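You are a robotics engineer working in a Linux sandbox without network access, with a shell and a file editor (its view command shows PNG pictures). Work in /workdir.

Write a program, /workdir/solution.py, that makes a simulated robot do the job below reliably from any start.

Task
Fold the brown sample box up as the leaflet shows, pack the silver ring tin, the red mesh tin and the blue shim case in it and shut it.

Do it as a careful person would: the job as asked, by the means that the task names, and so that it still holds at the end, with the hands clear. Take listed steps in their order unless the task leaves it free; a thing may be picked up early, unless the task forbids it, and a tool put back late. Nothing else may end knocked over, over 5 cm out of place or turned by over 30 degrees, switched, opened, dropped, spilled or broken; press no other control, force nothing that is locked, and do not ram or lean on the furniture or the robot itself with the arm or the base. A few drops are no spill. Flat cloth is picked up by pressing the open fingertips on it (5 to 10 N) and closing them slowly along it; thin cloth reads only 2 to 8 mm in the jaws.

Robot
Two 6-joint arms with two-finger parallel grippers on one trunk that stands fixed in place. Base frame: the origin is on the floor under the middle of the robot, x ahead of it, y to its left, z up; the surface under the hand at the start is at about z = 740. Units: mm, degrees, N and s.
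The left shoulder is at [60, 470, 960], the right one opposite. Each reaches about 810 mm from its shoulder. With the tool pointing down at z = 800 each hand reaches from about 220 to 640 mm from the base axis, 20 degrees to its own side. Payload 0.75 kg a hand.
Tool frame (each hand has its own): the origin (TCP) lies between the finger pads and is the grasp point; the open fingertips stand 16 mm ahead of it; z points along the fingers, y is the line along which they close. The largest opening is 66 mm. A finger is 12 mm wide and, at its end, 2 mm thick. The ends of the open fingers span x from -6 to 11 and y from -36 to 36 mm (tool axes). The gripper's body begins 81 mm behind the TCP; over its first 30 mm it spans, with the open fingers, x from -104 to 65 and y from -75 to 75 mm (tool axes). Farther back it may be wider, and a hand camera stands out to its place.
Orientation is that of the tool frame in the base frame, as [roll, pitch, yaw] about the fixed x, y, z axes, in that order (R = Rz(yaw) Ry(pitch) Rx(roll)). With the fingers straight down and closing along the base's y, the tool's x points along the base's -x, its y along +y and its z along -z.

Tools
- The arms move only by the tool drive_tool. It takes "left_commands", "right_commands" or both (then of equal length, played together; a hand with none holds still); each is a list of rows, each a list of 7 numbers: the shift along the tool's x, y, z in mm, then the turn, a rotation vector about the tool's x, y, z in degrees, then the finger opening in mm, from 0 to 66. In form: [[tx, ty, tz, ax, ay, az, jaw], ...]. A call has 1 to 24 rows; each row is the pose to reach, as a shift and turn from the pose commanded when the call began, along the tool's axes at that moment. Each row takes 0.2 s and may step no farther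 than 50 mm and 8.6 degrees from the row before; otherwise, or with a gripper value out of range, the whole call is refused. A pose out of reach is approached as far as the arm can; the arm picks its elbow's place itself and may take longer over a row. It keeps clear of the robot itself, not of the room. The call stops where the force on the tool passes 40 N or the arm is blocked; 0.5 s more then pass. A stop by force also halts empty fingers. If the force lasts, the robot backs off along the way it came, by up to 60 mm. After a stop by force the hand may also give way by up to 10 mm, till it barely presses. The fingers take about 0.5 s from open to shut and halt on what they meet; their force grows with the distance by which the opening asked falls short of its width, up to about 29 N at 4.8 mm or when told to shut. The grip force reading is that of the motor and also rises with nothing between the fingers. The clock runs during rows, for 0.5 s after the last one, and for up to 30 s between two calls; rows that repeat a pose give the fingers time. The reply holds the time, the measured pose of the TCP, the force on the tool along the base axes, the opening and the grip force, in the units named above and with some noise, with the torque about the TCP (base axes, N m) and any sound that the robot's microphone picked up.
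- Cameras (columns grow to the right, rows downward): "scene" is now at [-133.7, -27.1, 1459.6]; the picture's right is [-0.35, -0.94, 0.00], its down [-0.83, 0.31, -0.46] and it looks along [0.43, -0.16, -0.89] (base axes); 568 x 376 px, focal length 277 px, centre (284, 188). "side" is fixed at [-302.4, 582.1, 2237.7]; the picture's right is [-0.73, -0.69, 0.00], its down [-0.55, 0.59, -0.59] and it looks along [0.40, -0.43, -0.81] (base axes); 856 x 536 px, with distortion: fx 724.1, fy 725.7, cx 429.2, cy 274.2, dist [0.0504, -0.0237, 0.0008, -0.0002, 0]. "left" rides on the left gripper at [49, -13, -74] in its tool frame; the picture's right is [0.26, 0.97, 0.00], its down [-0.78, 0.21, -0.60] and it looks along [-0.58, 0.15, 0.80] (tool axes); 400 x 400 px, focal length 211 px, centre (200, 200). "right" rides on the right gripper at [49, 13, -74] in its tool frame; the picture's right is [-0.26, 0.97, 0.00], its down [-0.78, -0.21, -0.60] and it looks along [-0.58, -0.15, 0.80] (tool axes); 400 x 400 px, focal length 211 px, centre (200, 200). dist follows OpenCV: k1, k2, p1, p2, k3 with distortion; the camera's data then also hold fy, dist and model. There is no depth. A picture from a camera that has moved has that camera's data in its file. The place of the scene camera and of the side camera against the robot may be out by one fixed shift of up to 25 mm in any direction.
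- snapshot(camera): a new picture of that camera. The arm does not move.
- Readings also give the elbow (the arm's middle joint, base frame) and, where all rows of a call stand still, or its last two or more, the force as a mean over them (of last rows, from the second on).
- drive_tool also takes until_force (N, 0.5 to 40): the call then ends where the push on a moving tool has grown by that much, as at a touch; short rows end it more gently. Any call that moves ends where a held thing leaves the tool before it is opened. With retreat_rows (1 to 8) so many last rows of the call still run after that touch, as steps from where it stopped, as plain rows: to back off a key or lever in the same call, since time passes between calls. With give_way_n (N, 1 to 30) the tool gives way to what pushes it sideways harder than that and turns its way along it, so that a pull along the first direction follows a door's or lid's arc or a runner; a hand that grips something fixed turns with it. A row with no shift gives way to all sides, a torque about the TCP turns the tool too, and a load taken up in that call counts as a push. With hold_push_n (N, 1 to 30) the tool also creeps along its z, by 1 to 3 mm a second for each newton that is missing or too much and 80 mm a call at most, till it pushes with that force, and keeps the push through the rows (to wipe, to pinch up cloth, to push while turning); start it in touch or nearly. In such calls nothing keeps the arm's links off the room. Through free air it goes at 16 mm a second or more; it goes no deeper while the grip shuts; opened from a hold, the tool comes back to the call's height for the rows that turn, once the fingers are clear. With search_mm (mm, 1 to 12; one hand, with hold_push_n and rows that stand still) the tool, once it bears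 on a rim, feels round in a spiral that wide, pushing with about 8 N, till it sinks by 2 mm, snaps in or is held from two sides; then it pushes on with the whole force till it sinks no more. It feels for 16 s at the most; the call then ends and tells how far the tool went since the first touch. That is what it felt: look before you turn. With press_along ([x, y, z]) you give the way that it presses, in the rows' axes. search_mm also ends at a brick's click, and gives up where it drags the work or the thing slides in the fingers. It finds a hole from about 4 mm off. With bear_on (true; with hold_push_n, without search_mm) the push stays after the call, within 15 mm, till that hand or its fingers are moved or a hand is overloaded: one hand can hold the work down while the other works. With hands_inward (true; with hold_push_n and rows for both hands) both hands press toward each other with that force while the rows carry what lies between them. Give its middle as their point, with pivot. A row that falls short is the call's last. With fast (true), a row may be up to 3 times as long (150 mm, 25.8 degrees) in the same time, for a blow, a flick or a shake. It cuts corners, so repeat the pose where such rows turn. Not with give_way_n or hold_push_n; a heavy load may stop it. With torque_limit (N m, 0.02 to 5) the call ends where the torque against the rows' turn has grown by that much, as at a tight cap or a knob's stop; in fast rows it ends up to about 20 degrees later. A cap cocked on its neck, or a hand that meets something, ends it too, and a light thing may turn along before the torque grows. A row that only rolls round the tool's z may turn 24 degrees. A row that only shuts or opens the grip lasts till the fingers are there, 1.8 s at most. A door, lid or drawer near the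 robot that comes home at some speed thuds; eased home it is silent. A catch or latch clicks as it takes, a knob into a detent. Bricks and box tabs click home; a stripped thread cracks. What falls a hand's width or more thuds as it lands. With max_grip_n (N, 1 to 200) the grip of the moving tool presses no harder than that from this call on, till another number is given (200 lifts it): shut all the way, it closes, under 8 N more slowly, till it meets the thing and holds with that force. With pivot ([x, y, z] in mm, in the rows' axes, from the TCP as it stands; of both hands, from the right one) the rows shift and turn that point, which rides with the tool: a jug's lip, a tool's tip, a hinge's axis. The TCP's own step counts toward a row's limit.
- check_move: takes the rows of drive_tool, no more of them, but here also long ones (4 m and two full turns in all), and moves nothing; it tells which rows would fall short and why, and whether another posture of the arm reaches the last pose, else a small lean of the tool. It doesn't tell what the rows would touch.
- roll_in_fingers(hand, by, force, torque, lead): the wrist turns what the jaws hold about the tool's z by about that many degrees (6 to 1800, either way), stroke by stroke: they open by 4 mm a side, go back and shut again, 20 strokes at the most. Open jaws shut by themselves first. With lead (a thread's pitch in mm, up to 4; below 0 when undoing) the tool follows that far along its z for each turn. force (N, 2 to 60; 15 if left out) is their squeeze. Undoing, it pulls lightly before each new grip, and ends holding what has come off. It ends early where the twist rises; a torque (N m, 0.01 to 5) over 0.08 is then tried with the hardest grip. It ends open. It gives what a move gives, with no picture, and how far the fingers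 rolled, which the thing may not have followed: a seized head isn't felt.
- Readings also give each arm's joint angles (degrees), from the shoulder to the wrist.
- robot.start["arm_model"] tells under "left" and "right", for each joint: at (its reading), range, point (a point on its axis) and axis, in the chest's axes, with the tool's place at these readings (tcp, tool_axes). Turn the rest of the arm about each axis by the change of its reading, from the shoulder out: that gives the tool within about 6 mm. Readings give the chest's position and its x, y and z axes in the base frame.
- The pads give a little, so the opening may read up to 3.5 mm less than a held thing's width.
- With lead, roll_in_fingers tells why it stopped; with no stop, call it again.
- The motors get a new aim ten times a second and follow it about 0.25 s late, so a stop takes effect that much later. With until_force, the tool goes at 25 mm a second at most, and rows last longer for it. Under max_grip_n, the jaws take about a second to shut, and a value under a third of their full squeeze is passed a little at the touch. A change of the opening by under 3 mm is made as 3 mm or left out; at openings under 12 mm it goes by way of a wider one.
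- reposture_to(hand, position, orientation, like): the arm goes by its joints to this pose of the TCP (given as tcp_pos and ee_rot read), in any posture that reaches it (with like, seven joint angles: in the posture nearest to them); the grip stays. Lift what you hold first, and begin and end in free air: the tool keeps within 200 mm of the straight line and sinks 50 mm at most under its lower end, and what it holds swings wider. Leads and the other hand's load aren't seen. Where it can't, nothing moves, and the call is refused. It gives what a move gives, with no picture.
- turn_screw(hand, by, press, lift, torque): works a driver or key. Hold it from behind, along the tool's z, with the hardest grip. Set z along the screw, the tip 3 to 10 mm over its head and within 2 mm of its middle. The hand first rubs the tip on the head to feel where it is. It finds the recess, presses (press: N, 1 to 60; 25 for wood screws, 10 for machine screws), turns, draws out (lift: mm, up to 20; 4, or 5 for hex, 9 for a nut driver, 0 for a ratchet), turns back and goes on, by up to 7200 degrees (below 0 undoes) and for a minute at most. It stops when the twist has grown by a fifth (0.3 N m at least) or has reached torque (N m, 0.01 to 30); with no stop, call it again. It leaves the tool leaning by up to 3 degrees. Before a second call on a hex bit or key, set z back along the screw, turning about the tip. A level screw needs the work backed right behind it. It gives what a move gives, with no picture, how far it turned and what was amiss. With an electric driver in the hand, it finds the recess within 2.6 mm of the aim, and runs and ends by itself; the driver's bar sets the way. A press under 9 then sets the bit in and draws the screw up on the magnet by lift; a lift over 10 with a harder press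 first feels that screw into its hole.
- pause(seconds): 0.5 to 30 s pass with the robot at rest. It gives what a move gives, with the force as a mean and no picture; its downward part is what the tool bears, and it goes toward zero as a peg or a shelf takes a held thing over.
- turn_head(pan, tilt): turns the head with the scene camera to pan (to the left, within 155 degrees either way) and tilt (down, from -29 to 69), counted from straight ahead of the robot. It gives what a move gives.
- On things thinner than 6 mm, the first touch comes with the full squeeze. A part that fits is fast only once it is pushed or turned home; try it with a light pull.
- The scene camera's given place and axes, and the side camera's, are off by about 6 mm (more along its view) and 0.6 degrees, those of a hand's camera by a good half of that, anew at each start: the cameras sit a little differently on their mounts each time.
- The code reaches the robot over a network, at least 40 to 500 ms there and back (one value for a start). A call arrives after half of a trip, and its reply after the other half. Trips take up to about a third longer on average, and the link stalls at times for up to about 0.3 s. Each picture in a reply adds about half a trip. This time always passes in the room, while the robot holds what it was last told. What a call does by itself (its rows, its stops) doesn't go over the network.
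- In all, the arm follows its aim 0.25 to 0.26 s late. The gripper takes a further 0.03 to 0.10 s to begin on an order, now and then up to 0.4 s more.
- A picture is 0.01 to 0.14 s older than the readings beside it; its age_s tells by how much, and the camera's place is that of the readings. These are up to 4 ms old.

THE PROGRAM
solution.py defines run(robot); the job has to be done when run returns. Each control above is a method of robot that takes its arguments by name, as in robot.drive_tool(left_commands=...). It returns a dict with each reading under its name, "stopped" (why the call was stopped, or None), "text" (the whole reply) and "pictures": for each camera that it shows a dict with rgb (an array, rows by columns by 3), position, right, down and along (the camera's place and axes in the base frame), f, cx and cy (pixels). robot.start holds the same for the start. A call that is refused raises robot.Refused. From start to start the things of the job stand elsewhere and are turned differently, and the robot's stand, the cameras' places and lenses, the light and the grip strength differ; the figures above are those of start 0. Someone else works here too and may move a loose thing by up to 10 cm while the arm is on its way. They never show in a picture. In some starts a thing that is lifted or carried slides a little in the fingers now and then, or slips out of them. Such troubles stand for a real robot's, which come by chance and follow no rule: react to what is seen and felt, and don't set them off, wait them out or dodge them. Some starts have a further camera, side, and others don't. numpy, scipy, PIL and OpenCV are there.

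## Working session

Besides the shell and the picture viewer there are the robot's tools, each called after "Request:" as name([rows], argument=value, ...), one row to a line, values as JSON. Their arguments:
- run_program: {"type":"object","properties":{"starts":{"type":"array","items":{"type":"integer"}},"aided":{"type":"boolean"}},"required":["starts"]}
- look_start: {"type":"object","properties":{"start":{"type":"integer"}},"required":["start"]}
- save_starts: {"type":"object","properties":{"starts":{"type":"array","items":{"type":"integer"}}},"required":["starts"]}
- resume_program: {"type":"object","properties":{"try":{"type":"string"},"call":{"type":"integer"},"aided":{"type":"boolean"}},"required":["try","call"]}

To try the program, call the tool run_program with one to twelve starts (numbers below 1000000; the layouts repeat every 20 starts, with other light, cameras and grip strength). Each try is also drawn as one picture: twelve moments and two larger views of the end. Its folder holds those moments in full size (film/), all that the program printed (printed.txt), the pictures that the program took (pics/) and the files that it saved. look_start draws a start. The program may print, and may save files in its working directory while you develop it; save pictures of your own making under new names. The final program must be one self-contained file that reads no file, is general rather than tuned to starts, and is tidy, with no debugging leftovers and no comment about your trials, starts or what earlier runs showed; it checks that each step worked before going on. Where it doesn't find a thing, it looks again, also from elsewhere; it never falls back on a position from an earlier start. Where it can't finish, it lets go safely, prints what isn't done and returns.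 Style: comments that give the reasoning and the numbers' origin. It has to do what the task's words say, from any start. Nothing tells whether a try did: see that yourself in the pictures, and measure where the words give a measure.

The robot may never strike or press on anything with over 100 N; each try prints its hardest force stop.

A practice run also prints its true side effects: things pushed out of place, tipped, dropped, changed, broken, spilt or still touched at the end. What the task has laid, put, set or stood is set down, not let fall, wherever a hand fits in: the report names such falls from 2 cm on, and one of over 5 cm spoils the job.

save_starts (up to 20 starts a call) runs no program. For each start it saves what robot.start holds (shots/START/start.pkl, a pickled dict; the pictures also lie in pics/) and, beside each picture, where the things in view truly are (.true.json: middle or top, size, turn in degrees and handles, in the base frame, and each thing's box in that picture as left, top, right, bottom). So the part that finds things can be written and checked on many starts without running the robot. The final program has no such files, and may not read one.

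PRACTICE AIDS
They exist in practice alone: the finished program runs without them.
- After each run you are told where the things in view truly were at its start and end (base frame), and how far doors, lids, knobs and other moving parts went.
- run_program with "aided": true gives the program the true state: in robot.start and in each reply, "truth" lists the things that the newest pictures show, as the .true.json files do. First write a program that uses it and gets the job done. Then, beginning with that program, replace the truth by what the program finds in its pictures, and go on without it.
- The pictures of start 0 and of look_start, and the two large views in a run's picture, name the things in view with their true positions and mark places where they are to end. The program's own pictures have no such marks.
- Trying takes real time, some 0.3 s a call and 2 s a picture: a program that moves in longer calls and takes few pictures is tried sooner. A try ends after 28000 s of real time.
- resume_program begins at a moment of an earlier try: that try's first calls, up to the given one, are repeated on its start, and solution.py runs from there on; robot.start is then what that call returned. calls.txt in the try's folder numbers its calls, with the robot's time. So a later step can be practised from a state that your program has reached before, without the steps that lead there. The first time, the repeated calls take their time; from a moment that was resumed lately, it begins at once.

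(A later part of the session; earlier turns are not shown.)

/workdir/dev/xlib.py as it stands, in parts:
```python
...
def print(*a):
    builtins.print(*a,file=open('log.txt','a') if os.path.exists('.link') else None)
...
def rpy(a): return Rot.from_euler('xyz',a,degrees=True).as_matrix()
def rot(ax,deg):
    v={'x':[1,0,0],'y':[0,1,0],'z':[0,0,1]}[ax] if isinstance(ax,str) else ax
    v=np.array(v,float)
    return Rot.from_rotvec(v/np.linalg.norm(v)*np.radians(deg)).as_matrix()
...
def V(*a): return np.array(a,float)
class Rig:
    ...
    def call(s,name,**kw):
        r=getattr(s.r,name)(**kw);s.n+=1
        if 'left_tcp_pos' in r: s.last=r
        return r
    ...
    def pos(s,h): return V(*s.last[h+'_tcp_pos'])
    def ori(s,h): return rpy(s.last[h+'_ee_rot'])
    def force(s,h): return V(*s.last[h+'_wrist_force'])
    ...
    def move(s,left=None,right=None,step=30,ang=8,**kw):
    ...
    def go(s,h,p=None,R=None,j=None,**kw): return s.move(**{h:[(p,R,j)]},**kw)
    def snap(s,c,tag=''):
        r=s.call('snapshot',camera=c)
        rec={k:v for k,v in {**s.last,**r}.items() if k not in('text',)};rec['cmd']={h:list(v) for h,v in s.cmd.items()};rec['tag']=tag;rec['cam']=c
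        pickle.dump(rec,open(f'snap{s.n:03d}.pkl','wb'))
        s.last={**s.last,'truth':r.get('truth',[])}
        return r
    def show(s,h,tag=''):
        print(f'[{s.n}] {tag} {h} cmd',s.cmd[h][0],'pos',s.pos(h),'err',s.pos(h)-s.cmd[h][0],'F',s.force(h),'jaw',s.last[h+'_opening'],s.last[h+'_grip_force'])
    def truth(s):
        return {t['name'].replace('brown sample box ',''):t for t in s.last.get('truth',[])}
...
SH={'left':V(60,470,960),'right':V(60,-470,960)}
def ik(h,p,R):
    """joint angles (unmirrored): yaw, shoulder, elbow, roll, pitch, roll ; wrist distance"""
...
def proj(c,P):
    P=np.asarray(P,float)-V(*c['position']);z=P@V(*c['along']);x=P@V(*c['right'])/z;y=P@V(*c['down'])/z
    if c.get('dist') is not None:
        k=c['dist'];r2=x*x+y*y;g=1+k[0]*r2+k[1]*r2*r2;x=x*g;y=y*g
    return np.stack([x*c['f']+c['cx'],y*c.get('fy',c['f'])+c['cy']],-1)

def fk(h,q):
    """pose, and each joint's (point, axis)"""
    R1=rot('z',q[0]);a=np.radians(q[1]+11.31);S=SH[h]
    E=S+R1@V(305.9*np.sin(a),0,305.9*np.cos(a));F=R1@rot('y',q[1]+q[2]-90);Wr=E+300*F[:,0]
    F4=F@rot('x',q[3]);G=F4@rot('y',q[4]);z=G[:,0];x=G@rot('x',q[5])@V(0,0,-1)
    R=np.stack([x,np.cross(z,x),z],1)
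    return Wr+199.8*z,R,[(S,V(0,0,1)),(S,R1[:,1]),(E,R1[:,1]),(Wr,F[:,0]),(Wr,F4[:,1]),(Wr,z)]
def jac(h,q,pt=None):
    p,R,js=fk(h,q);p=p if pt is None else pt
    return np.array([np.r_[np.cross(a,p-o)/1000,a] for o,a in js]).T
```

View /workdir/pics/m1.png

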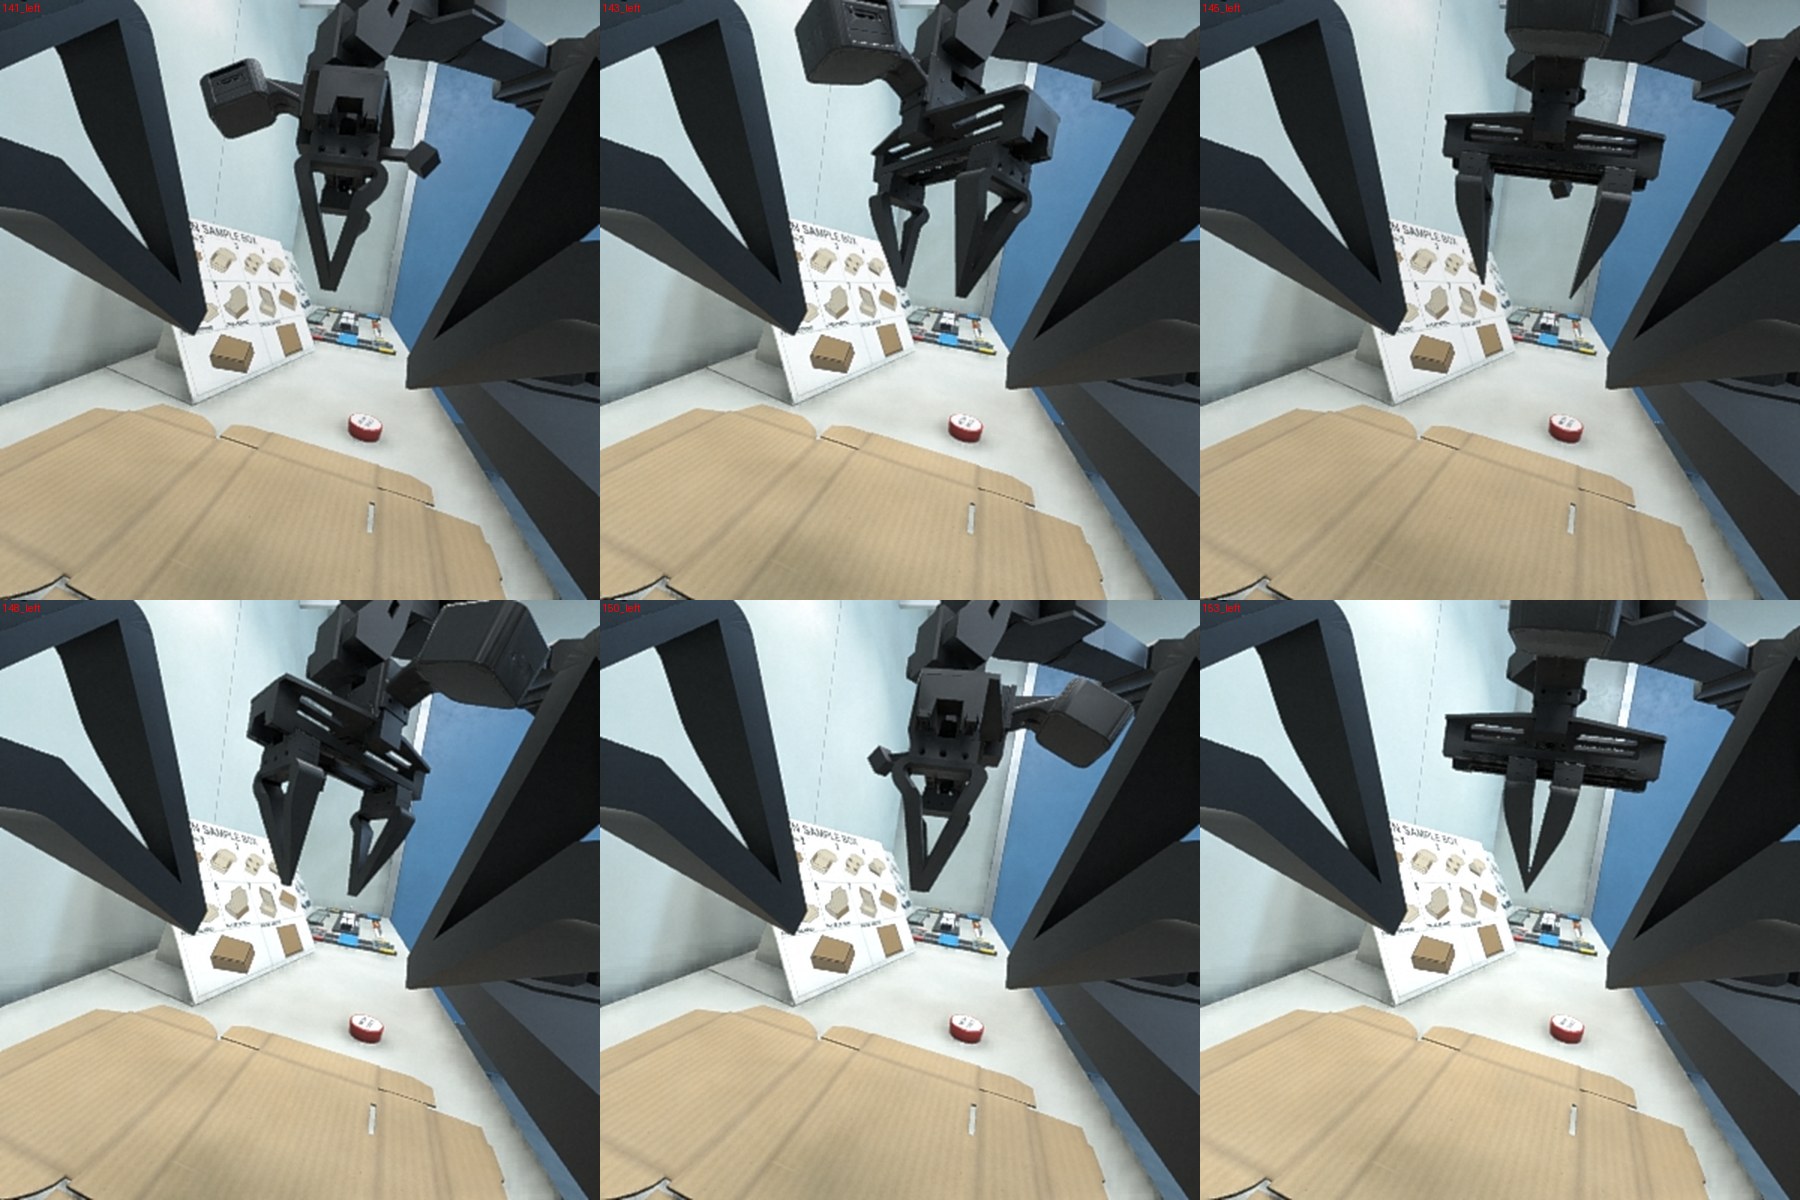

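```bash
cd /workdir; cat > dev/outline.py <<'E'
import sys;sys.path.insert(0,'/workdir/dev')
from xlib import *
import cv2,glob
from scipy.optimize import least_squares
from scipy.ndimage import map_coordinates as mc
half=[(-161,0),(-161,33),(-164,35),(-164,65),(-161,67),(-161,89),(-119,89),(-119.5,94),(-120,122),(-104,133),(-66,133),(-66,134.7),(66,134.7),(66,133),(100,133),(114.5,122),(114.5,94),(113.5,88),(118,100),(130,111),(150,119),(220,119),(236,88),(240,84),(275,72),(275,0)]
def full(half): 
    h=np.array(half,float);return np.vstack([h[1:-1],(h*[1,-1])[-2:0:-1]])
def samples(poly,sp=4,m=3):
    P=[];N=[];I=[]
    for i,(a,b) in enumerate(zip(poly,np.roll(poly,-1,0))):
        L=np.linalg.norm(b-a)
        if L<8: continue
        t=(b-a)/L
        for s in np.linspace(m,L-m,int((L-2*m)/sp)+1): P.append(a+t*s);N.append([-t[1],t[0]]);I.append(i)
    return np.array(P),np.array(N),np.array(I)
def camd(c,x):
    R=np.stack([c['right'],c['down'],c['along']],1);R=Rot.from_rotvec(np.radians(x[3:])).as_matrix()@R
    return {**c,'position':c['position']+x[:3],'right':R[:,0],'down':R[:,1],'along':R[:,2]}
def fit(c,B,o,poly):
    im=c['rgb'].astype(float);ch=(im[...,0]-im[...,2])/(im.sum(2)+30);br=im.sum(2)/3
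    P,N,I=samples(poly);P3=np.c_[P,0*P[:,0]]@B.T+o;N3=np.c_[N,0*P[:,0]]@B.T
    P3[:,2]=np.where(((c['position']-P3)*N3).sum(1)>0,740,743)
    x=np.zeros(6)
    for rng in (25,14,8,4,3):
        k=camd(c,x);q=proj(k,P3);t=proj(k,P3+np.cross(N3,[0,0,1])*.1)-q;n=np.c_[t[:,1],-t[:,0]];n/=np.linalg.norm(n,axis=1)[:,None]
        n*=np.sign(((proj(k,P3+N3*.1)-q)*n).sum(1))[:,None]
        s=np.arange(-rng-3,rng+3.01,.5);S=q[:,None]+s[None,:,None]*n[:,None]
        C=mc(ch,[S[...,1],S[...,0]],order=1,cval=np.nan);Bv=mc(br,[S[...,1],S[...,0]],order=1,cval=np.nan)
        g=C[:,2:-10]+C[:,4:-8]-C[:,8:-4]-C[:,10:-2];g[~(Bv[:,12:]>110)|~(Bv[:,:-12]>80)]=0;g=np.nan_to_num(g)
        j=g.argmax(1);ok=(g.max(1)>.08)&(j>0)&(j<g.shape[1]-1)&((P3-k['position'])@k['along']>20)
        jj=np.clip(j,1,g.shape[1]-2);a,b,d=[g[np.arange(len(j)),jj+e] for e in(-1,0,1)]
        off=s[6:-6][jj]+.25*(a-d)/np.minimum(a-2*b+d,-1e-6);T=q+off[:,None]*n
        if ok.sum()<20: return None
        f=lambda x:np.r_[((proj(camd(c,x),P3[ok])-T[ok])*n[ok]).sum(1),x[:3]/10,x[3:]/3]
        x=least_squares(f,x,loss='cauchy',f_scale=max(rng/5,.7)).x
    return x,ok.sum(),np.median(abs(f(x)[:-6]))
if __name__=='__main__':
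    B=rot('z',-5.3);o=V(374,-135,740);poly=full(half)
    U,Vv=np.meshgrid(np.arange(290,-180,-.25),np.arange(145,-145,-.25),indexing='ij')
    acc=0;wt=0;res={}
    for f in sorted(glob.glob('/workdir/runs/007*/snap*.pkl'))[:32]:
        r=pickle.load(open(f,'rb'));c=r['pictures'][r['cam']];z=fit(c,B,o,poly)
        if z is None: print(f,'none');continue
        x,n,e=z;print(f[-7:-4],r['cam'],x,n,round(e,2));res[f]=z
        if n<60 or e>.7: continue
        k=camd(c,x);P=np.stack([U,Vv,0*U+3],-1)@B.T+o;q=proj(k,P).astype('f4')
        im=cv2.remap(c['rgb'],q[...,0],q[...,1],cv2.INTER_CUBIC).astype('f4')
        dark=cv2.morphologyEx((c['rgb'].max(2)<85).astype('u1'),cv2.MORPH_OPEN,np.ones((5,5)));good=cv2.erode(1-dark,np.ones((13,13)),borderValue=0).astype('f4')
        d=P-k['position'];w=cv2.remap(good,q[...,0],q[...,1],1)*(abs(d[...,2])/(d**2).sum(-1)**1.5*1e4)**3*(d@k['along']>0)
        acc=acc+im*w[...,None];wt=wt+w
    acc=acc+acc[:,::-1];wt=wt+wt[:,::-1]
    im=(acc/(wt[...,None]+1e-12)).clip(0,255).astype('u1')[:,:600].copy()
    for u in range(-170,290,10):
        for v in range(0,150,10): im[int((290-u)*4),int((145-v)*4)-1:int((145-v)*4)+1]=(255,0,0)
    cv2.polylines(im,[np.c_[(145-poly[:,1])*4,(290-poly[:,0])*4].astype('i4')],True,(0,0,255),1)
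    im=np.hstack([im[:940],im[940:]])
    cv2.imwrite('/workdir/pics/m1.png',cv2.resize(im[...,::-1],None,fx=1.5,fy=1.5));pickle.dump(res,open('/workdir/dev/fit007.pkl','wb'))
E
python3 dev/outline.py
```

```text
003 right [  0.4   3.1 -14.9   2.   -5.6  -2.5] 95 0.21
006 right [21.5  4.  14.4  0.7  3.7  3.2] 99 0.33
009 right [-1.4 -7.5  2.2  5.4  1.2  1.9] 215 0.18
012 right [-7.4 -9.1  4.   4.6 -2.5  0.9] 196 0.21
015 right [-1.6 -9.9  1.   5.3  2.9  1.9] 186 0.14
018 right [ 1.5 -9.4 -1.1  4.9  2.1  2.6] 128 0.24
021 right [10.4 -2.3  5.9  1.7 -2.2  0.7] 152 0.23
024 right [-2.7 -0.3  2.6  2.1 -3.7 -0.3] 135 0.22
027 right [ 1.3  1.3  3.2  2.4 -0.4  2.4] 100 0.14
030 right [-5.9 -7.2  1.8  2.7 -3.1 -0.2] 164 0.17
033 right [23.1 -0.8 18.7 -0.6  0.7  2.9] 79 0.13
036 right [ -3.9 -12.3  -1.7   0.7  -3.7  -1.4] 153 0.16
039 right [-0.8 -5.5  3.   3.3 -1.1  1.1] 115 0.34
042 right [-10.2  -7.8   3.8   4.    0.3   2.5] 155 0.16
045 right [-6.  -7.4  2.4  2.8 -2.1  0.9] 116 0.18
048 right [-5.8  5.6 -7.1  0.1 -5.3 -3.6] 86 0.3
052 left [-11.4  -5.4  -6.3   1.6  -3.4   0.7] 208 0.14
055 left [-11.9  -7.2  -5.3  -0.   -4.2   0.7] 195 0.18
058 left [-13.2  -7.7  -2.5   0.8  -3.9   1. ] 181 0.21
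061 left [-11.2  -5.7  -6.5   1.2  -3.7   0.6] 270 0.19
064 left [-14.5 -10.7  -4.3   1.   -3.8   2.3] 177 0.21
067 left [-10.4  -8.6  -7.   -0.8  -3.5   0.3] 167 0.22
070 left [-14.2  -9.2  -4.5   0.5  -4.    0.9] 128 0.18
073 left [-14.9  -8.   -4.6   0.7  -3.4   0.1] 92 0.17
076 left [-10.1  -8.   -8.2  -0.4  -3.6   0.8] 192 0.26
079 left [-12.3  -5.4  -4.7   1.8  -2.8   0.4] 191 0.18
082 left [-17.9 -10.  -11.2   3.2  -3.    1.6] 117 0.28
085 left [-9.9 -9.7 -9.3  1.1 -4.   1.5] 201 0.42
088 left [ -9.1  -7.2 -11.7   1.6  -3.8   1.3] 201 0.19
091 left [-15.4 -15.3  -0.8   1.6  -3.5   1.4] 131 0.24
094 left [-11.3 -10.8  -9.5  -0.2  -5.4   0.3] 124 0.16
097 left [-15.4  -6.3  -5.    2.1  -2.7   1.8] 149 0.28
```

View /workdir/pics/m1.png

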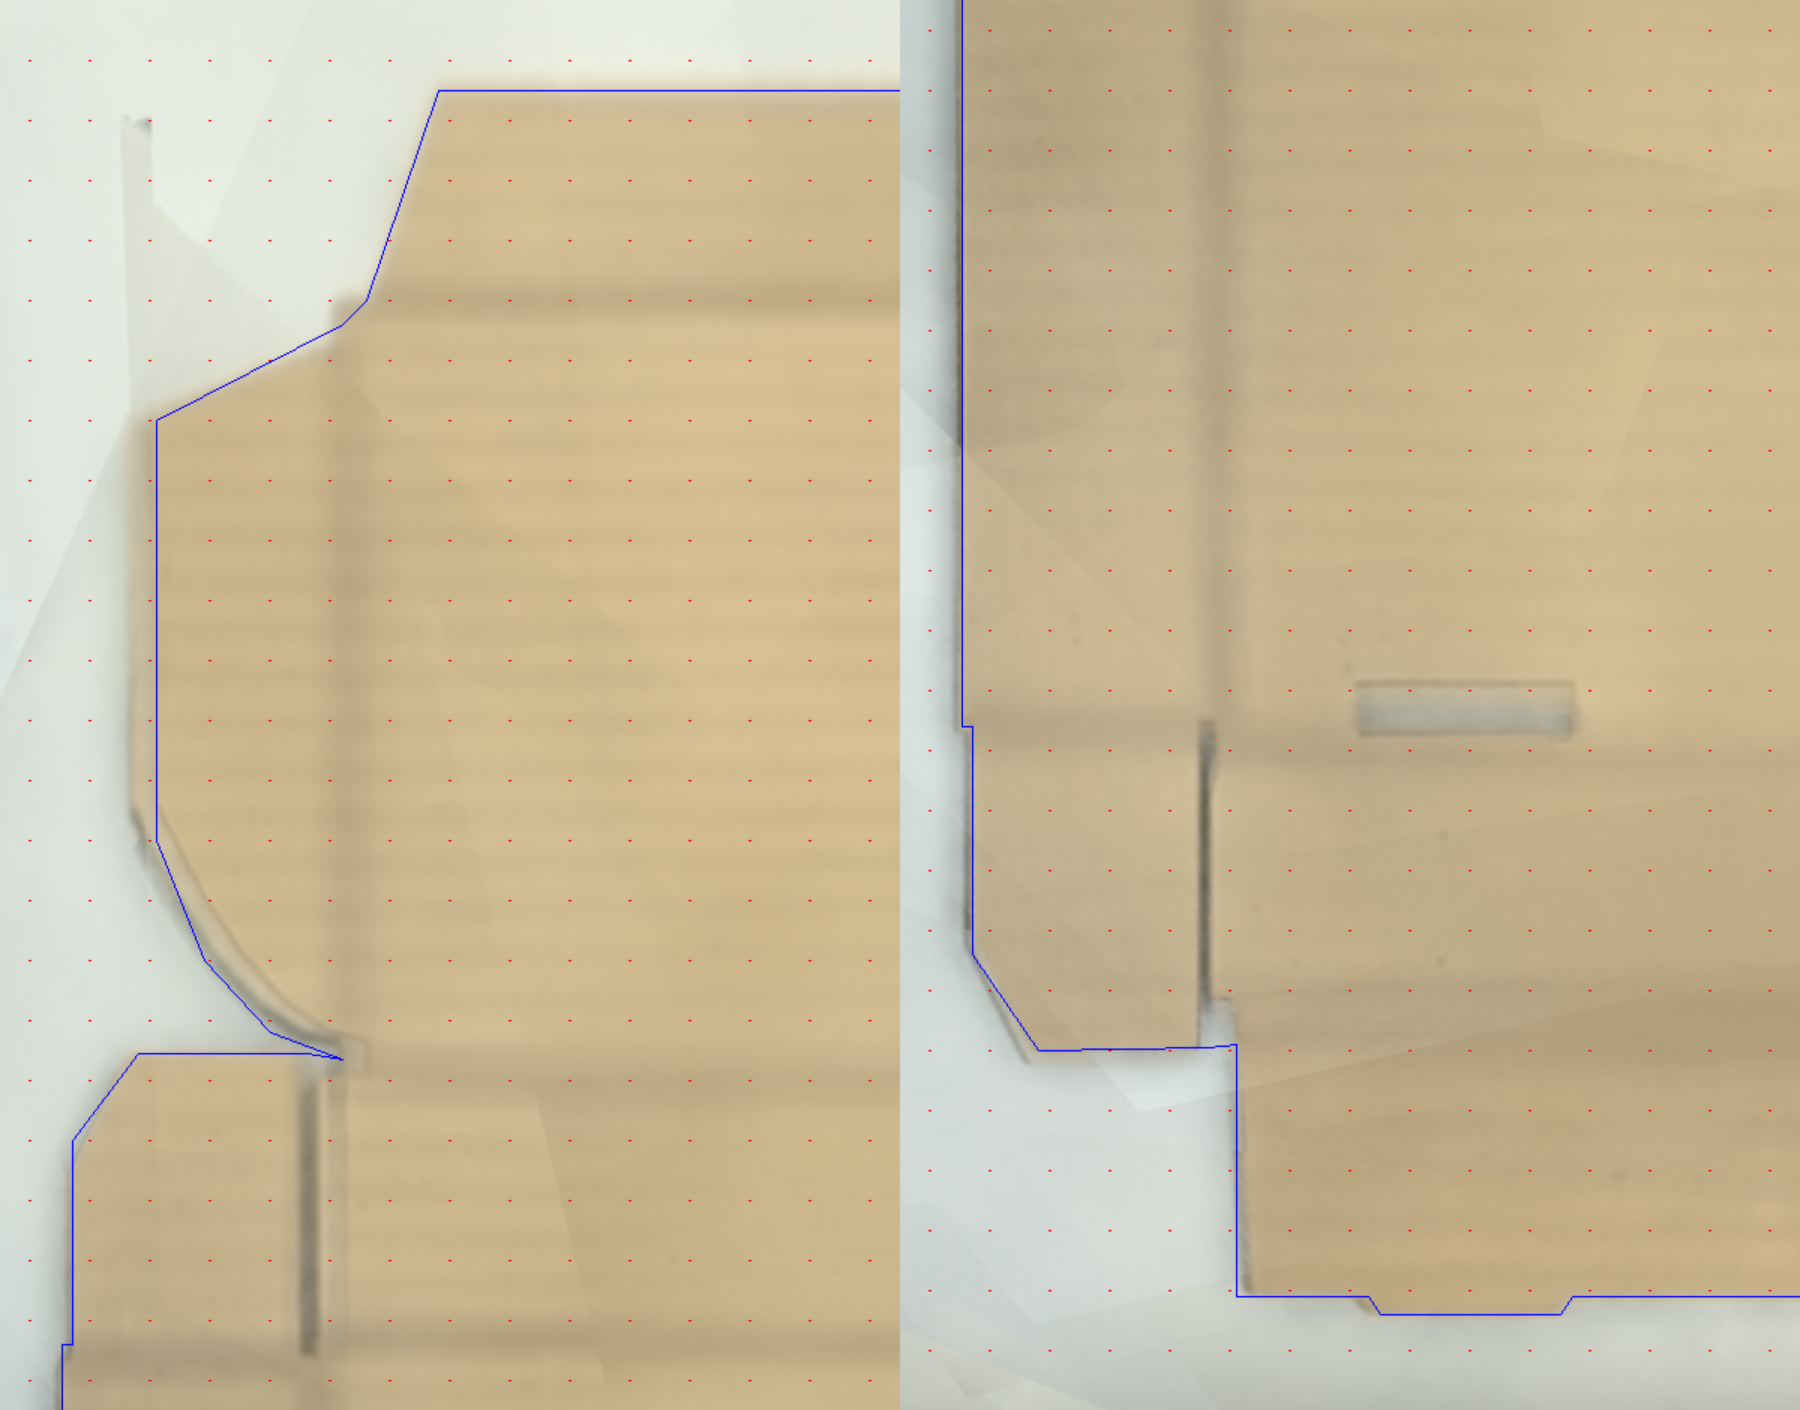

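```bash
cd /workdir; cat > solution.py <<'E'
import sys; sys.path.insert(0,'/workdir/dev')
from xlib import *
def run(robot):
    g=Rig(robot);rng=np.random.default_rng(1)
    for h,p in (('left',[300,100,980]),('right',[350,-250,980])):
        r=g.call('reposture_to',hand=h,position=p,orientation=[180,0,180]);g.cmd[h]=[V(*p),D,66];print(r['time_s']);g.show(h)
    q0={'left':V(-55,35,85,10,45,-30),'right':V(42,25,95,10,60,30)}
    for k in range(30):
        a={}
        for h in q0:
            q=q0[h]+rng.uniform(-1,1,6)*[5,6,6,10,10,10]+V(8 if h=='left' else -2,-12,0,0,0,0);p,R,_=fk(h,q)
            a[h]=[(p,R)]
        g.move(**a,step=10,ang=3)
        if k%5==0:
            g.move(left=[(None,)]*5,right=[(None,)]*5)
    # press on the bench
    g.move(left=[([300,150,1000],D)],right=[([400,-300,900],D,0)])
    g.go('right',[420,-300,770])
    for z in (762,758,754,750,746,742): g.go('right',[420,-300,z]);g.show('right')
    for d in ((0,10),(0,20),(0,0),(0,-15),(0,0),(6,0),(-6,0),(0,0)): g.go('right',[420+d[0],-300+d[1],742]);g.show('right')
    g.go('right',[420,-300,800])
E
```

```text
(no output)
```

Request:
run_program(starts=[0])

```text
start 0: the program ran to its end; ended at 115 s after 55 calls; force stops 4, the hardest at 46 N; side effects: none; picture: runs/008_start0/film.png
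truly, at the start (base frame, mm): brown sample box middle [336.0, -141.0, 741.0], turned -76.0 degrees; silver ring tin middle [269.0, 116.0, 749.0], turned -93.0 degrees; brown sample box inside top [338.0, -141.0, 743.0], turned -76.0 degrees; red mesh tin middle [301.0, -361.0, 749.0], turned -104.0 degrees; blue shim case middle [430.0, 79.0, 749.0], turned -66.0 degrees; brown sample box left back ear middle [398.0, -10.0, 741.0], turned to 0.0 degrees (shut 90.0, open 0.0); brown sample box left side middle [310.0, -31.0, 741.0], turned to 0.0 degrees (shut 90.0, open 0.0); brown sample box left lid wing middle [486.0, 1.0, 741.0], turned to 0.0 degrees (shut 90.0, open 0.0); brown sample box left front ear middle [220.0, -53.0, 741.0], turned to -0.0 degrees (shut 90.0, open 0.0); brown sample box back wall middle [425.0, -120.0, 741.0], turned to -0.0 degrees (shut 90.0, open 0.0); brown sample box right side middle [363.0, -251.0, 741.0], turned to 0.0 degrees (shut 90.0, open 0.0); brown sample box right back ear middle [450.0, -230.0, 741.0], turned to 0.0 degrees (shut 90.0, open 0.0); brown sample box lid middle [508.0, -100.0, 741.0], turned to -0.0 degrees (shut 90.0, open 0.0); brown sample box right front ear middle [272.0, -273.0, 741.0], turned to -0.0 degrees (shut 90.0, open 0.0); brown sample box front wall middle [248.0, -162.0, 741.0], turned to -0.0 degrees (shut 90.0, open 0.0); brown sample box wall top middle [224.0, -168.0, 741.0], turned to -0.0 degrees (shut 90.0, open 0.0)
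truly, at the end (base frame, mm): brown sample box middle [336.0, -141.0, 741.0], turned -76.0 degrees; silver ring tin middle [269.0, 116.0, 749.0], turned -93.0 degrees; brown sample box inside top [338.0, -141.0, 743.0], turned -76.0 degrees; red mesh tin middle [301.0, -361.0, 749.0], turned -104.0 degrees; blue shim case middle [430.0, 79.0, 749.0], turned -66.0 degrees; brown sample box right side middle [363.0, -251.0, 741.0], turned to 0.0 degrees (shut 90.0, open 0.0); brown sample box right back ear middle [450.0, -230.0, 741.0], turned to 0.0 degrees (shut 90.0, open 0.0); brown sample box right front ear middle [272.0, -273.0, 741.0], turned to -0.0 degrees (shut 90.0, open 0.0); brown sample box right lid wing middle [534.0, -200.0, 741.0], turned to 0.0 degrees (shut 90.0, open 0.0); brown sample box back wall middle [425.0, -120.0, 741.0], turned to -0.0 degrees (shut 90.0, open 0.0); brown sample box front wall middle [248.0, -162.0, 741.0], turned to -0.0 degrees (shut 90.0, open 0.0); brown sample box lid middle [508.0, -100.0, 741.0], turned to -0.0 degrees (shut 90.0, open 0.0); brown sample box wall top middle [224.0, -168.0, 741.0], turned to -0.0 degrees (shut 90.0, open 0.0); brown sample box inner wall middle [200.0, -174.0, 741.0], turned to 0.0 degrees (shut 90.0, open 0.0); brown sample box lid flap middle [586.0, -81.0, 741.0], turned to 0.0 degrees (shut 90.0, open 0.0); brown sample box left side middle [310.0, -31.0, 741.0], turned to 0.0 degrees (shut 90.0, open 0.0)
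truly, parts that move: brown sample box left back ear turns from 90 (shut) to 0 (open) degrees: 0 at the start, 0 to 0 on the way, 0 at the end; brown sample box left side turns from 90 (shut) to 0 (open) degrees: 0 at the start, 0 to 0 on the way, 0 at the end; brown sample box left lid wing turns from 90 (shut) to 0 (open) degrees: 0 at the start, 0 to 0 on the way, 0 at the end; brown sample box left front ear turns from 90 (shut) to 0 (open) degrees: -0 at the start, -0 to -0 on the way, -0 at the end; brown sample box back wall turns from 90 (shut) to 0 (open) degrees: -0 at the start, -0 to -0 on the way, -0 at the end; brown sample box right side turns from 90 (shut) to 0 (open) degrees: 0 at the start, 0 to 0 on the way, 0 at the end; brown sample box right back ear turns from 90 (shut) to 0 (open) degrees: 0 at the start, 0 to 0 on the way, 0 at the end; brown sample box lid turns from 90 (shut) to 0 (open) degrees: -0 at the start, -0 to -0 on the way, -0 at the end
```

```bash
cd /workdir; r=$(ls -d runs/* | tail -1); cat $r/log.txt | cut -c1-170 | head -24; python3 - <<'E'
import sys;sys.path.insert(0,'dev')
from xlib import *
import glob
np.set_printoptions(precision=2)
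L=pickle.load(open(sorted(glob.glob('runs/*'))[-1]+'/log.pkl','rb'))
for h in ('left','right'):
    QC=np.array([ik(h,*c[h][:2])[0] for n,c,r in L]);QR=np.array([ik(h,V(*r[h+'_tcp_pos']),rpy(r[h+'_ee_rot']))[0] for n,c,r in L])
    mv=np.diff(QC,axis=0)[:35];e=(QR-QC)[1:36]
    for j in range(6):
        print(h,j,'up %.2f+-%.2f down %.2f+-%.2f'%(e[mv[:,j]>2,j].mean(),e[mv[:,j]>2,j].std(),e[mv[:,j]<-2,j].mean(),e[mv[:,j]<-2,j].std()))
    for i in (5,6,11,12,17,18): print(mv[i],e[i])
for (n,c,r),qc,qr in list(zip(L,QC,QR))[-15:-1]:
    print(qr-qc,jac(h,qr).T@np.r_[r[h+'_wrist_force'],r[h+'_ft_torque']],r[h+'_ft_torque'])
E
```

```text
1.4
[1]  left cmd [300. 100. 980.] pos [301.8 101.1 967.3] err [  1.8   1.1 -12.7] F [ 6.6 -8.9  1.5] jaw 65.9 0.1
2.6
[2]  right cmd [ 350. -250.  980.] pos [ 350.1 -251.3  979. ] err [ 0.1 -1.3 -1. ] F [0.7 1.4 3.4] jaw 65.9 0.0
[41]  right cmd [ 420. -300.  762.] pos [ 415.7 -299.5  758.2] err [-4.3  0.5 -3.8] F [-0.9  0.5  2.7] jaw 0.0 22.5
[42]  right cmd [ 420. -300.  758.] pos [ 416.  -299.5  756.2] err [-4.   0.5 -1.8] F [-2.1  0.1  8.6] jaw 0.0 22.5
[43]  right cmd [ 420. -300.  754.] pos [ 416.  -299.5  756.1] err [-4.   0.5  2.1] F [-5.2 -0.7 15.7] jaw 0.0 22.3
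[44]  right cmd [ 420. -300.  750.] pos [ 416.2 -299.5  756.1] err [-3.8  0.5  6.1] F [-9.3 -4.4 25.5] jaw 0.0 22.1
[45]  right cmd [ 420. -300.  746.] pos [ 416.3 -299.6  756. ] err [-3.7  0.4 10. ] F [-12.5  -5.8  31.8] jaw 0.0 22.4
  !! 46 ['stopped in row 1 (right hand): the force on the tool passed its limit at 42 N (the readings are from after the']
[46]  right cmd [ 417.  -301.5  756.3] pos [ 417.  -301.5  756.3] err [0. 0. 0.] F [ 0.9  0.3 -0.7] jaw 0.0 0.0
  !! 47 ['stopped in row 1 (right hand): the force on the tool passed its limit at 41 N (the readings are from after the']
[47]  right cmd [ 417.5 -301.   756.2] pos [ 417.5 -301.   756.2] err [0. 0. 0.] F [2.1 1.5 3.2] jaw 0.0 0.0
  !! 48 ['stopped in row 1 (right hand): the force on the tool passed its limit at 46 N (the readings are from after the']
[48]  right cmd [ 417.7 -300.8  756.4] pos [ 417.7 -300.8  756.4] err [0. 0. 0.] F [2.3 1.8 4.3] jaw 0.0 0.1
[49]  right cmd [ 420. -300.  742.] pos [ 418.  -300.8  756.3] err [-2.  -0.8 14.3] F [-18.6  -9.4  32.2] jaw 0.0 0.0
[50]  right cmd [ 420. -315.  742.] pos [ 418.1 -300.6  756.2] err [-1.9 14.4 14.2] F [-10.    2.1  28.5] jaw 0.0 0.0
[51]  right cmd [ 420. -300.  742.] pos [ 418.1 -300.7  756.3] err [-1.9 -0.7 14.3] F [-21.6  -8.2  31.5] jaw 0.0 0.0
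  !! 52 ['stopped in row 1 (right hand): the force on the tool passed its limit at 40 N (the readings are from after the']
[52]  right cmd [ 417.8 -300.7  756.4] pos [ 417.8 -300.7  756.4] err [0. 0. 0.] F [2.7 1.7 4.1] jaw 0.0 0.0
[53]  right cmd [ 414. -300.  742.] pos [ 418.  -300.9  756.3] err [ 4.  -0.9 14.3] F [-6.5 -4.9 29.6] jaw 0.0 0.2
[54]  right cmd [ 420. -300.  742.] pos [ 418.  -300.8  756.3] err [-2.  -0.8 14.3] F [-19.2  -8.7  30.7] jaw 0.0 0.1
left 0 up -0.26+-0.10 down 0.15+-0.09
left 1 up 0.49+-0.11 down 1.76+-0.14
left 2 up 0.16+-0.13 down 1.05+-0.26
left 3 up -0.26+-0.16 down 0.26+-0.17
left 4 up -0.05+-0.25 down 0.19+-0.24
left 5 up -0.32+-0.16 down 0.15+-0.32
[  1.26  -9.75  -0.45  -1.34  12.88 -10.41] [-0.08  1.68  1.35 -0.19 -0.5   0.67]
[0. 0. 0. 0. 0. 0.] [-0.06  1.65  1.23 -0.2  -0.35  0.44]
[-4.1   7.16  5.64  5.84  3.81 -7.91] [ 0.2   0.57  0.04 -0.15 -0.11  0.39]
[0. 0. 0. 0. 0. 0.] [ 0.22  0.54  0.18 -0.23 -0.13  0.45]
[  5.47  -6.55  -6.59  10.9  -12.49  -1.55] [-0.29  2.02  0.85 -0.23  0.65  0.09]
[0. 0. 0. 0. 0. 0.] [-0.25  1.93  0.89 -0.25  0.47  0.17]
right 0 up -0.27+-0.07 down 0.28+-0.12
right 1 up 0.35+-0.11 down 1.49+-0.17
right 2 up 0.13+-0.15 down 1.10+-0.21
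right 3 up -0.22+-0.11 down 0.15+-0.16
right 4 up 0.00+-0.21 down 0.13+-0.12
right 5 up -0.17+-0.15 down 0.23+-0.15
[  0.24   6.69  -0.6    2.05 -14.52   0.21] [ 0.13  0.51  0.67 -0.23  0.39  0.36]
[0. 0. 0. 0. 0. 0.] [ 0.12  0.54  0.65 -0.17  0.26  0.28]
[-5.88  0.89 -1.11 -2.14 -7.04  2.42] [ 0.33  0.63  1.08 -0.18  0.28  0.04]
[0. 0. 0. 0. 0. 0.] [ 0.33  0.62  1.05 -0.24  0.23  0.05]
[ 6.18 -2.9   9.99  2.24 -3.31  6.9 ] [-0.38  1.46  0.07 -0.1   0.13 -0.4 ]
[0. 0. 0. 0. 0. 0.] [-0.36  1.44  0.1  -0.1   0.12 -0.38]
[ 0.36  0.35  0.41 -0.08 -0.18  0.52] [ 0.23 -0.84 -0.15  0.2   0.23  0.1 ] [-0.02, 0.11, -0.1]
[ 0.34  0.1   0.34 -0.08  0.14  0.5 ] [ 0.28 -2.84 -0.66  0.26  0.56  0.11] [-0.01, 0.19, -0.11]
[ 0.34 -0.47  0.35 -0.08  0.7   0.5 ] [ 0.56 -4.86 -0.51  0.34  1.34  0.08] [-0.04, 0.33, -0.08]
[ 0.33 -1.03  0.33 -0.08  1.29  0.49] [-0.12 -7.49  0.08  0.2   2.59  0.14] [-0.08, 0.5, -0.14]
[ 0.31 -1.6   0.35 -0.08  1.84  0.47] [-0.05 -9.13  0.53  0.21  3.44  0.11] [-0.12, 0.63, -0.11]
[ 0.06 -2.34  0.59 -0.22  2.15  0.33] [ 0.03  0.13 -0.22 -0.09 -0.14 -0.07] [-0.05, 0.03, 0.07]
[-1.17 -2.69  1.41 -0.28  1.82 -0.36] [ 0.22 -1.57 -1.48  0.03 -0.28 -0.04] [-0.08, 0.2, 0.04]
[-2.27 -3.06  2.2  -0.67  1.76 -0.89] [ 0.29 -2.05 -1.79  0.02 -0.31 -0.04] [-0.13, 0.2, 0.04]
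[ 0.04 -2.38  0.72 -0.03  1.56  0.05] [-0.27 -8.25  3.12  0.08  4.61  0.04] [0.04, 0.3, -0.05]
[ 1.82 -1.75 -0.62  0.62  1.97  0.13] [ 2.43 -9.03 -1.29  0.88  2.36  0.01] [-0.18, 0.59, -0.02]
[-0.06 -2.36  0.7   0.28  1.57 -0.68] [ 0.87 -7.71  4.    0.23  4.86 -0.16] [0.1, 0.13, 0.15]
[ 0.32 -2.85  1.75  0.3   1.46 -0.22] [ 0.14 -2.04 -1.9   0.07 -0.38  0.01] [-0.06, 0.22, -0.01]
[-0.29 -2.02 -0.08 -0.21  1.38 -0.24] [-0.52 -9.45 -1.52 -0.26  2.39 -0.15] [-0.15, 0.64, 0.14]
[ 0.07 -2.61  1.2  -0.13  0.78  0.06] [ 0.17 -7.77  3.33  0.08  4.47 -0.04] [0.04, 0.12, 0.04]
```

```bash
cd /workdir; cat > dev/sag.py <<'E'
import sys;sys.path.insert(0,'/workdir/dev')
from xlib import *
import glob
np.set_printoptions(precision=3)
def levers(h,q):
    p,R,js=fk(h,q);E=js[2][0];Wr=js[3][0];S=js[0][0];Gc=Wr+120*R[:,2]
    pts=[(S+.7*(E-S),.8,1),(E+.55*(Wr-E),.73,2),(Gc,.85,5)]
    t=np.zeros(6)
    for c,m,k in pts:
        for j,(o,a) in enumerate(js[:k+1]): t[j]+=np.cross((c-o)/1000,[0,0,-9.81*m])@a
    return t
if __name__=='__main__':
  L=pickle.load(open('/workdir/runs/008_start0/log.pkl','rb'))
  for h in ('left','right'):
    QC=np.array([ik(h,*c[h][:2])[0] for n,c,r in L]);QR=np.array([ik(h,V(*r[h+'_tcp_pos']),rpy(r[h+'_ee_rot']))[0] for n,c,r in L])
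    mv=np.diff(QC,axis=0)[:37];e=(QR-QC)[1:38];T=np.array([levers(h,q) for q in QR[1:38]])
    for j in range(6):
        ok=abs(mv[:,j])>2;A=np.c_[np.sign(mv[ok,j]),T[ok,j],mv[ok,j]*0+1]
        for cols in ([0,1],[0,1,2]):
            x=np.linalg.lstsq(A[:,cols],e[ok,j],rcond=1e-3)[0];print(h,j,x,'rms %.2f'%np.std(e[ok,j]-A[:,cols]@x),'T %.1f..%.1f'%(T[:,j].min(),T[:,j].max()))
E
python3 dev/sag.py
```

```text
left 0 [-0.198  0.   ] rms 0.09 T 0.0..0.0
left 0 [-0.203  0.    -0.058] rms 0.09 T 0.0..0.0
left 1 [-0.654  0.148] rms 0.11 T 5.9..8.1
left 1 [-0.656  0.158 -0.075] rms 0.11 T 5.9..8.1
left 2 [-0.445  0.152] rms 0.20 T 3.5..4.2
left 2 [-0.44   0.212 -0.234] rms 0.20 T 3.5..4.2
left 3 [-0.261  0.01 ] rms 0.16 T -0.2..-0.0
left 3 [-0.254  0.146  0.017] rms 0.16 T -0.2..-0.0
left 4 [-0.121  0.16 ] rms 0.25 T -0.0..0.6
left 4 [-0.09   0.539 -0.177] rms 0.24 T -0.0..0.6
left 5 [-0.226  0.   ] rms 0.25 T -0.0..0.0
left 5 [-0.235  0.    -0.08 ] rms 0.25 T -0.0..0.0
right 0 [-0.27  0.  ] rms 0.09 T 0.0..0.0
right 0 [-0.27   0.     0.005] rms 0.09 T 0.0..0.0
right 1 [-0.597  0.145] rms 0.13 T 5.8..6.9
right 1 [-0.595  0.134  0.069] rms 0.13 T 5.8..6.9
right 2 [-0.481  0.164] rms 0.18 T 2.4..3.9
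right 2 [-0.415  0.795 -2.316] rms 0.16 T 2.4..3.9
right 3 [-0.166  0.321] rms 0.12 T -0.3..0.0
right 3 [-0.158  0.513  0.031] rms 0.12 T -0.3..0.0
right 4 [-0.048  0.346] rms 0.17 T -0.1..0.4
right 4 [-0.051  0.242  0.023] rms 0.17 T -0.1..0.4
right 5 [-0.202  0.   ] rms 0.14 T -0.0..0.0
right 5 [-0.201  0.     0.032] rms 0.14 T -0.0..0.0
```

```bash
cd /workdir; cat >> dev/xlib.py <<'E'
KP=V(43,265,227,78,37,10.4);FR=V(.24,.62,.46,.2,.08,.21)
def sag(h,q):
    p,R,js=fk(h,q);E=js[2][0];Wr=js[3][0];S=js[0][0];t=np.zeros(6)
    for c,m,k in [(S+.7*(E-S),.8,1),(E+.55*(Wr-E),.73,2),(Wr+120*R[:,2],.85,5)]:
        for j,(o,a) in enumerate(js[:k+1]): t[j]+=np.cross((c-o)/1000,[0,0,-9.81*m])@a
    return t*V(0,.147,.157,.3,.3,0)
class Rig2(Rig):
    """waypoints (p,R,jaw,F): p is where the tool point s.pt[h] is to be; F the force it is to exert"""
    def __init__(s,robot,state=None):
        super().__init__(robot);s.des={};s.dir={h:np.zeros(6) for h in SH};s.q={};s.pt={h:V(0,0,16) for h in SH}
        if state: s.cmd,s.n,s.des,s.dir,s.q,s.pt=pickle.load(open(state,'rb'))
    def save(s):
        pickle.dump((s.cmd,s.n,s.des,s.dir,s.q,s.pt),open(f'state{s.n}.pkl','wb'));print('saved',s.n)
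    def sync(s,h,p,R=D):
        s.call('reposture_to',hand=h,position=list(map(float,p)),orientation=list(Rot.from_matrix(R).as_euler('xyz',degrees=True)))
        s.cmd[h]=[V(*p),R,s.cmd[h][2]];s.q[h]=ik(h,p,R)[0];s.des[h]=[V(*p)+R@s.pt[h],R,s.cmd[h][2],V(0,0,0)]
    def point(s,h,pt):
        s.des[h][0]=s.des[h][0]+s.des[h][1]@(V(*pt)-s.pt[h]);s.pt[h]=V(*pt)
    def tip(s,h): return s.pos(h)+s.ori(h)@s.pt[h]
    def rows(s,h,wps,step,ang):
        out=[]
        for w in wps:
            p0,R0,j0,F0=s.des[h];w=list(w)+[None]*(4-len(w))
            p,R,j,F=[o if n is None else n for o,n in zip(s.des[h],w)];p=V(*p);F=V(*F)
            rv=Rot.from_matrix(R0.T@R).as_rotvec()
            n=int(max(np.linalg.norm(p-p0)/step,np.degrees(np.linalg.norm(rv))/ang,np.linalg.norm(F-F0)/4))+1
            for k in range(1,n+1):
                pk=p0+(p-p0)*k/n;Rk=R0@Rot.from_rotvec(rv*k/n).as_matrix();Fk=F0+(F-F0)*k/n
                q,d=ik(h,pk-Rk@s.pt[h],Rk)
                assert d<592 and q[1]<68 and q[2]<176 and 6<q[4]<124 and abs(q[5])<173,(h,pk,q,d)
                s.dir[h]=np.clip(s.dir[h]+(q-s.q[h])/.15,-1,1);s.q[h]=q
                qc=q-sag(h,q)+FR*s.dir[h]+np.degrees(jac(h,q,pk)[:3].T@Fk/KP)
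                out.append((*fk(h,qc)[:2],j))
            s.des[h]=[p,R,j,F]
        return out
    def expand(s,h,wps,step,ang): return s.rows(h,wps,step,min(ang,7))
    def go(s,h,p=None,R=None,j=None,F=None,**kw): return s.move(**{h:[(p,R,j,F)]},**kw)
    def show(s,h,tag=''):
        f=getattr(s,'loc',lambda p:p);r=getattr(s,'rloc',lambda p:p)
        print(f'[{s.n}] {tag} {h[0]} tip',f(s.tip(h)),'err',r(s.tip(h)-s.des[h][0]),'F',r(s.force(h)),'jaw',s.last[h+'_opening'],s.ang())
    def ang(s):
        T=s.truth();b=T.get('brown sample box')
        if not b: return ''
        return f"{b['centre']} {b['yaw']} {b['tilt']} "+' '.join((''.join(w[0] for w in n.split()) if n!='lid' else 'lid')+'=%.0f'%t['now'] for n,t in sorted(T.items()) if 'now' in t and abs(t['now'])>0.5)
    def touch(s,h,dz=2.5,lim=30):
        z0=s.des[h][0].copy();f0=None
        for k in range(1,int(lim/dz)):
            s.go(h,z0-V(0,0,dz*k));e=s.tip(h)[2]-s.des[h][0][2]
            f0=e if f0 is None else f0
            if e-f0>2.2: break
        z=s.tip(h)[2];s.des[h][0]=s.tip(h);print('touch',h,round(z,1));return z
E
cat > solution.py <<'E'
import sys; sys.path.insert(0,'/workdir/dev')
from xlib import *
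def run(robot):
    g=Rig2(robot)
    B=rot('z',13.6);o=V(336,-141,740);W=lambda *p:o+B@V(*p);g.loc=lambda p:B.T@(p-o);g.rloc=lambda p:B.T@p
    g.sync('left',[330,40,960]);g.sync('right',[370,-280,960])
    g.point('right',(0,-33,16))
    RL=rot('z',-65)@rot('y',-35)@D
    RR=B@rot('x',30)@D
    g.move(left=[(W(0,40,100),RL,0)],right=[(W(0,-155,100),RR,66)])
    g.move(left=[(W(0,40,16),)],right=[(W(0,-155,16),)]);g.snap('scene')
    g.show('left');g.show('right')
    zl=g.touch('left');g.go('left',F=(0,0,-18));g.show('left')
    zr=g.touch('right')-740;g.go('right',W(0,-155,zr),F=(0,0,-1));g.show('right');g.snap('right');g.save()
    for v in range(-150,-119,3):
        g.go('right',W(0,v,zr));g.show('right',v)
    g.snap('right');g.save()
    for z in (1,2,3,5,8,12,16):
        g.go('right',W(0,-120+z/2,zr+z),F=(0,0,0));g.show('right',z)
    g.snap('right');g.snap('scene')
E
```

```text
(no output)
```

Request:
run_program(starts=[0], aided=true)

```text
start 0: the program ran to its end; ended at 40 s after 40 calls; force stops 0; side effects: sample box is still touched; sample box right side is still touched; picture: runs/009_start0/film.png
truly, at the start (base frame, mm): brown sample box middle [336.0, -141.0, 741.0], turned -76.0 degrees; silver ring tin middle [269.0, 116.0, 749.0], turned -93.0 degrees; brown sample box inside top [338.0, -141.0, 743.0], turned -76.0 degrees; red mesh tin middle [301.0, -361.0, 749.0], turned -104.0 degrees; blue shim case middle [430.0, 79.0, 749.0], turned -66.0 degrees; brown sample box left back ear middle [398.0, -10.0, 741.0], turned to 0.0 degrees (shut 90.0, open 0.0); brown sample box left side middle [310.0, -31.0, 741.0], turned to 0.0 degrees (shut 90.0, open 0.0); brown sample box left lid wing middle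 [486.0, 1.0, 741.0], turned to 0.0 degrees (shut 90.0, open 0.0); brown sample box left front ear middle [220.0, -53.0, 741.0], turned to -0.0 degrees (shut 90.0, open 0.0); brown sample box back wall middle [425.0, -120.0, 741.0], turned to -0.0 degrees (shut 90.0, open 0.0); brown sample box right side middle [363.0, -251.0, 741.0], turned to 0.0 degrees (shut 90.0, open 0.0); brown sample box right back ear middle [450.0, -230.0, 741.0], turned to 0.0 degrees (shut 90.0, open 0.0); brown sample box lid middle [508.0, -100.0, 741.0], turned to -0.0 degrees (shut 90.0, open 0.0); brown sample box right front ear middle [272.0, -273.0, 741.0], turned to -0.0 degrees (shut 90.0, open 0.0); brown sample box front wall middle [248.0, -162.0, 741.0], turned to -0.0 degrees (shut 90.0, open 0.0); brown sample box wall top middle [224.0, -168.0, 741.0], turned to -0.0 degrees (shut 90.0, open 0.0)
truly, at the end (base frame, mm): brown sample box middle [334.0, -137.0, 742.0], turned -76.0 degrees; silver ring tin middle [269.0, 116.0, 749.0], turned -93.0 degrees; brown sample box inside top [336.0, -137.0, 743.0], turned -76.0 degrees; red mesh tin middle [301.0, -361.0, 749.0], turned -104.0 degrees; blue shim case middle [430.0, 79.0, 749.0], turned -66.0 degrees; brown sample box right side middle [360.0, -247.0, 747.0], turned to 15.4 degrees (shut 90.0, open 0.0); brown sample box left side middle [308.0, -27.0, 742.0], turned to 0.0 degrees (shut 90.0, open 0.0); brown sample box right back ear middle [448.0, -225.0, 747.0], turned to 0.0 degrees (shut 90.0, open 0.0); brown sample box back wall middle [422.0, -116.0, 742.0], turned to 0.0 degrees (shut 90.0, open 0.0); brown sample box right front ear middle [270.0, -268.0, 747.0], turned to 0.0 degrees (shut 90.0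, open 0.0); brown sample box left back ear middle [395.0, -6.0, 742.0], turned to 0.0 degrees (shut 90.0, open 0.0); brown sample box front wall middle [246.0, -159.0, 742.0], turned to 0.0 degrees (shut 90.0, open 0.0); brown sample box left front ear middle [217.0, -49.0, 742.0], turned to 0.0 degrees (shut 90.0, open 0.0); brown sample box wall top middle [222.0, -164.0, 742.0], turned to -0.0 degrees (shut 90.0, open 0.0); brown sample box inner wall middle [198.0, -170.0, 742.0], turned to -0.0 degrees (shut 90.0, open 0.0); brown sample box lid middle [505.0, -96.0, 742.0], turned to -0.0 degrees (shut 90.0, open 0.0)
truly, parts that move: brown sample box left back ear turns from 90 (shut) to 0 (open) degrees: 0 at the start, 0 to 0 on the way, 0 at the end; brown sample box left side turns from 90 (shut) to 0 (open) degrees: 0 at the start, 0 to 0 on the way, 0 at the end; brown sample box left lid wing turns from 90 (shut) to 0 (open) degrees: 0 at the start, 0 to 0 on the way, 0 at the end; brown sample box left front ear turns from 90 (shut) to 0 (open) degrees: -0 at the start, -0 to -0 on the way, 0 at the end; brown sample box back wall turns from 90 (shut) to 0 (open) degrees: -0 at the start, -0 to -0 on the way, 0 at the end; brown sample box right side turns from 90 (shut) to 0 (open) degrees: 0 at the start, 0 to 15.4 on the way, 15.4 at the end; brown sample box right back ear turns from 90 (shut) to 0 (open) degrees: 0 at the start, 0 to 0 on the way, 0 at the end; brown sample box lid turns from 90 (shut) to 0 (open) degrees: -0 at the start, -0 to -0 on the way, -0 at the end
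```

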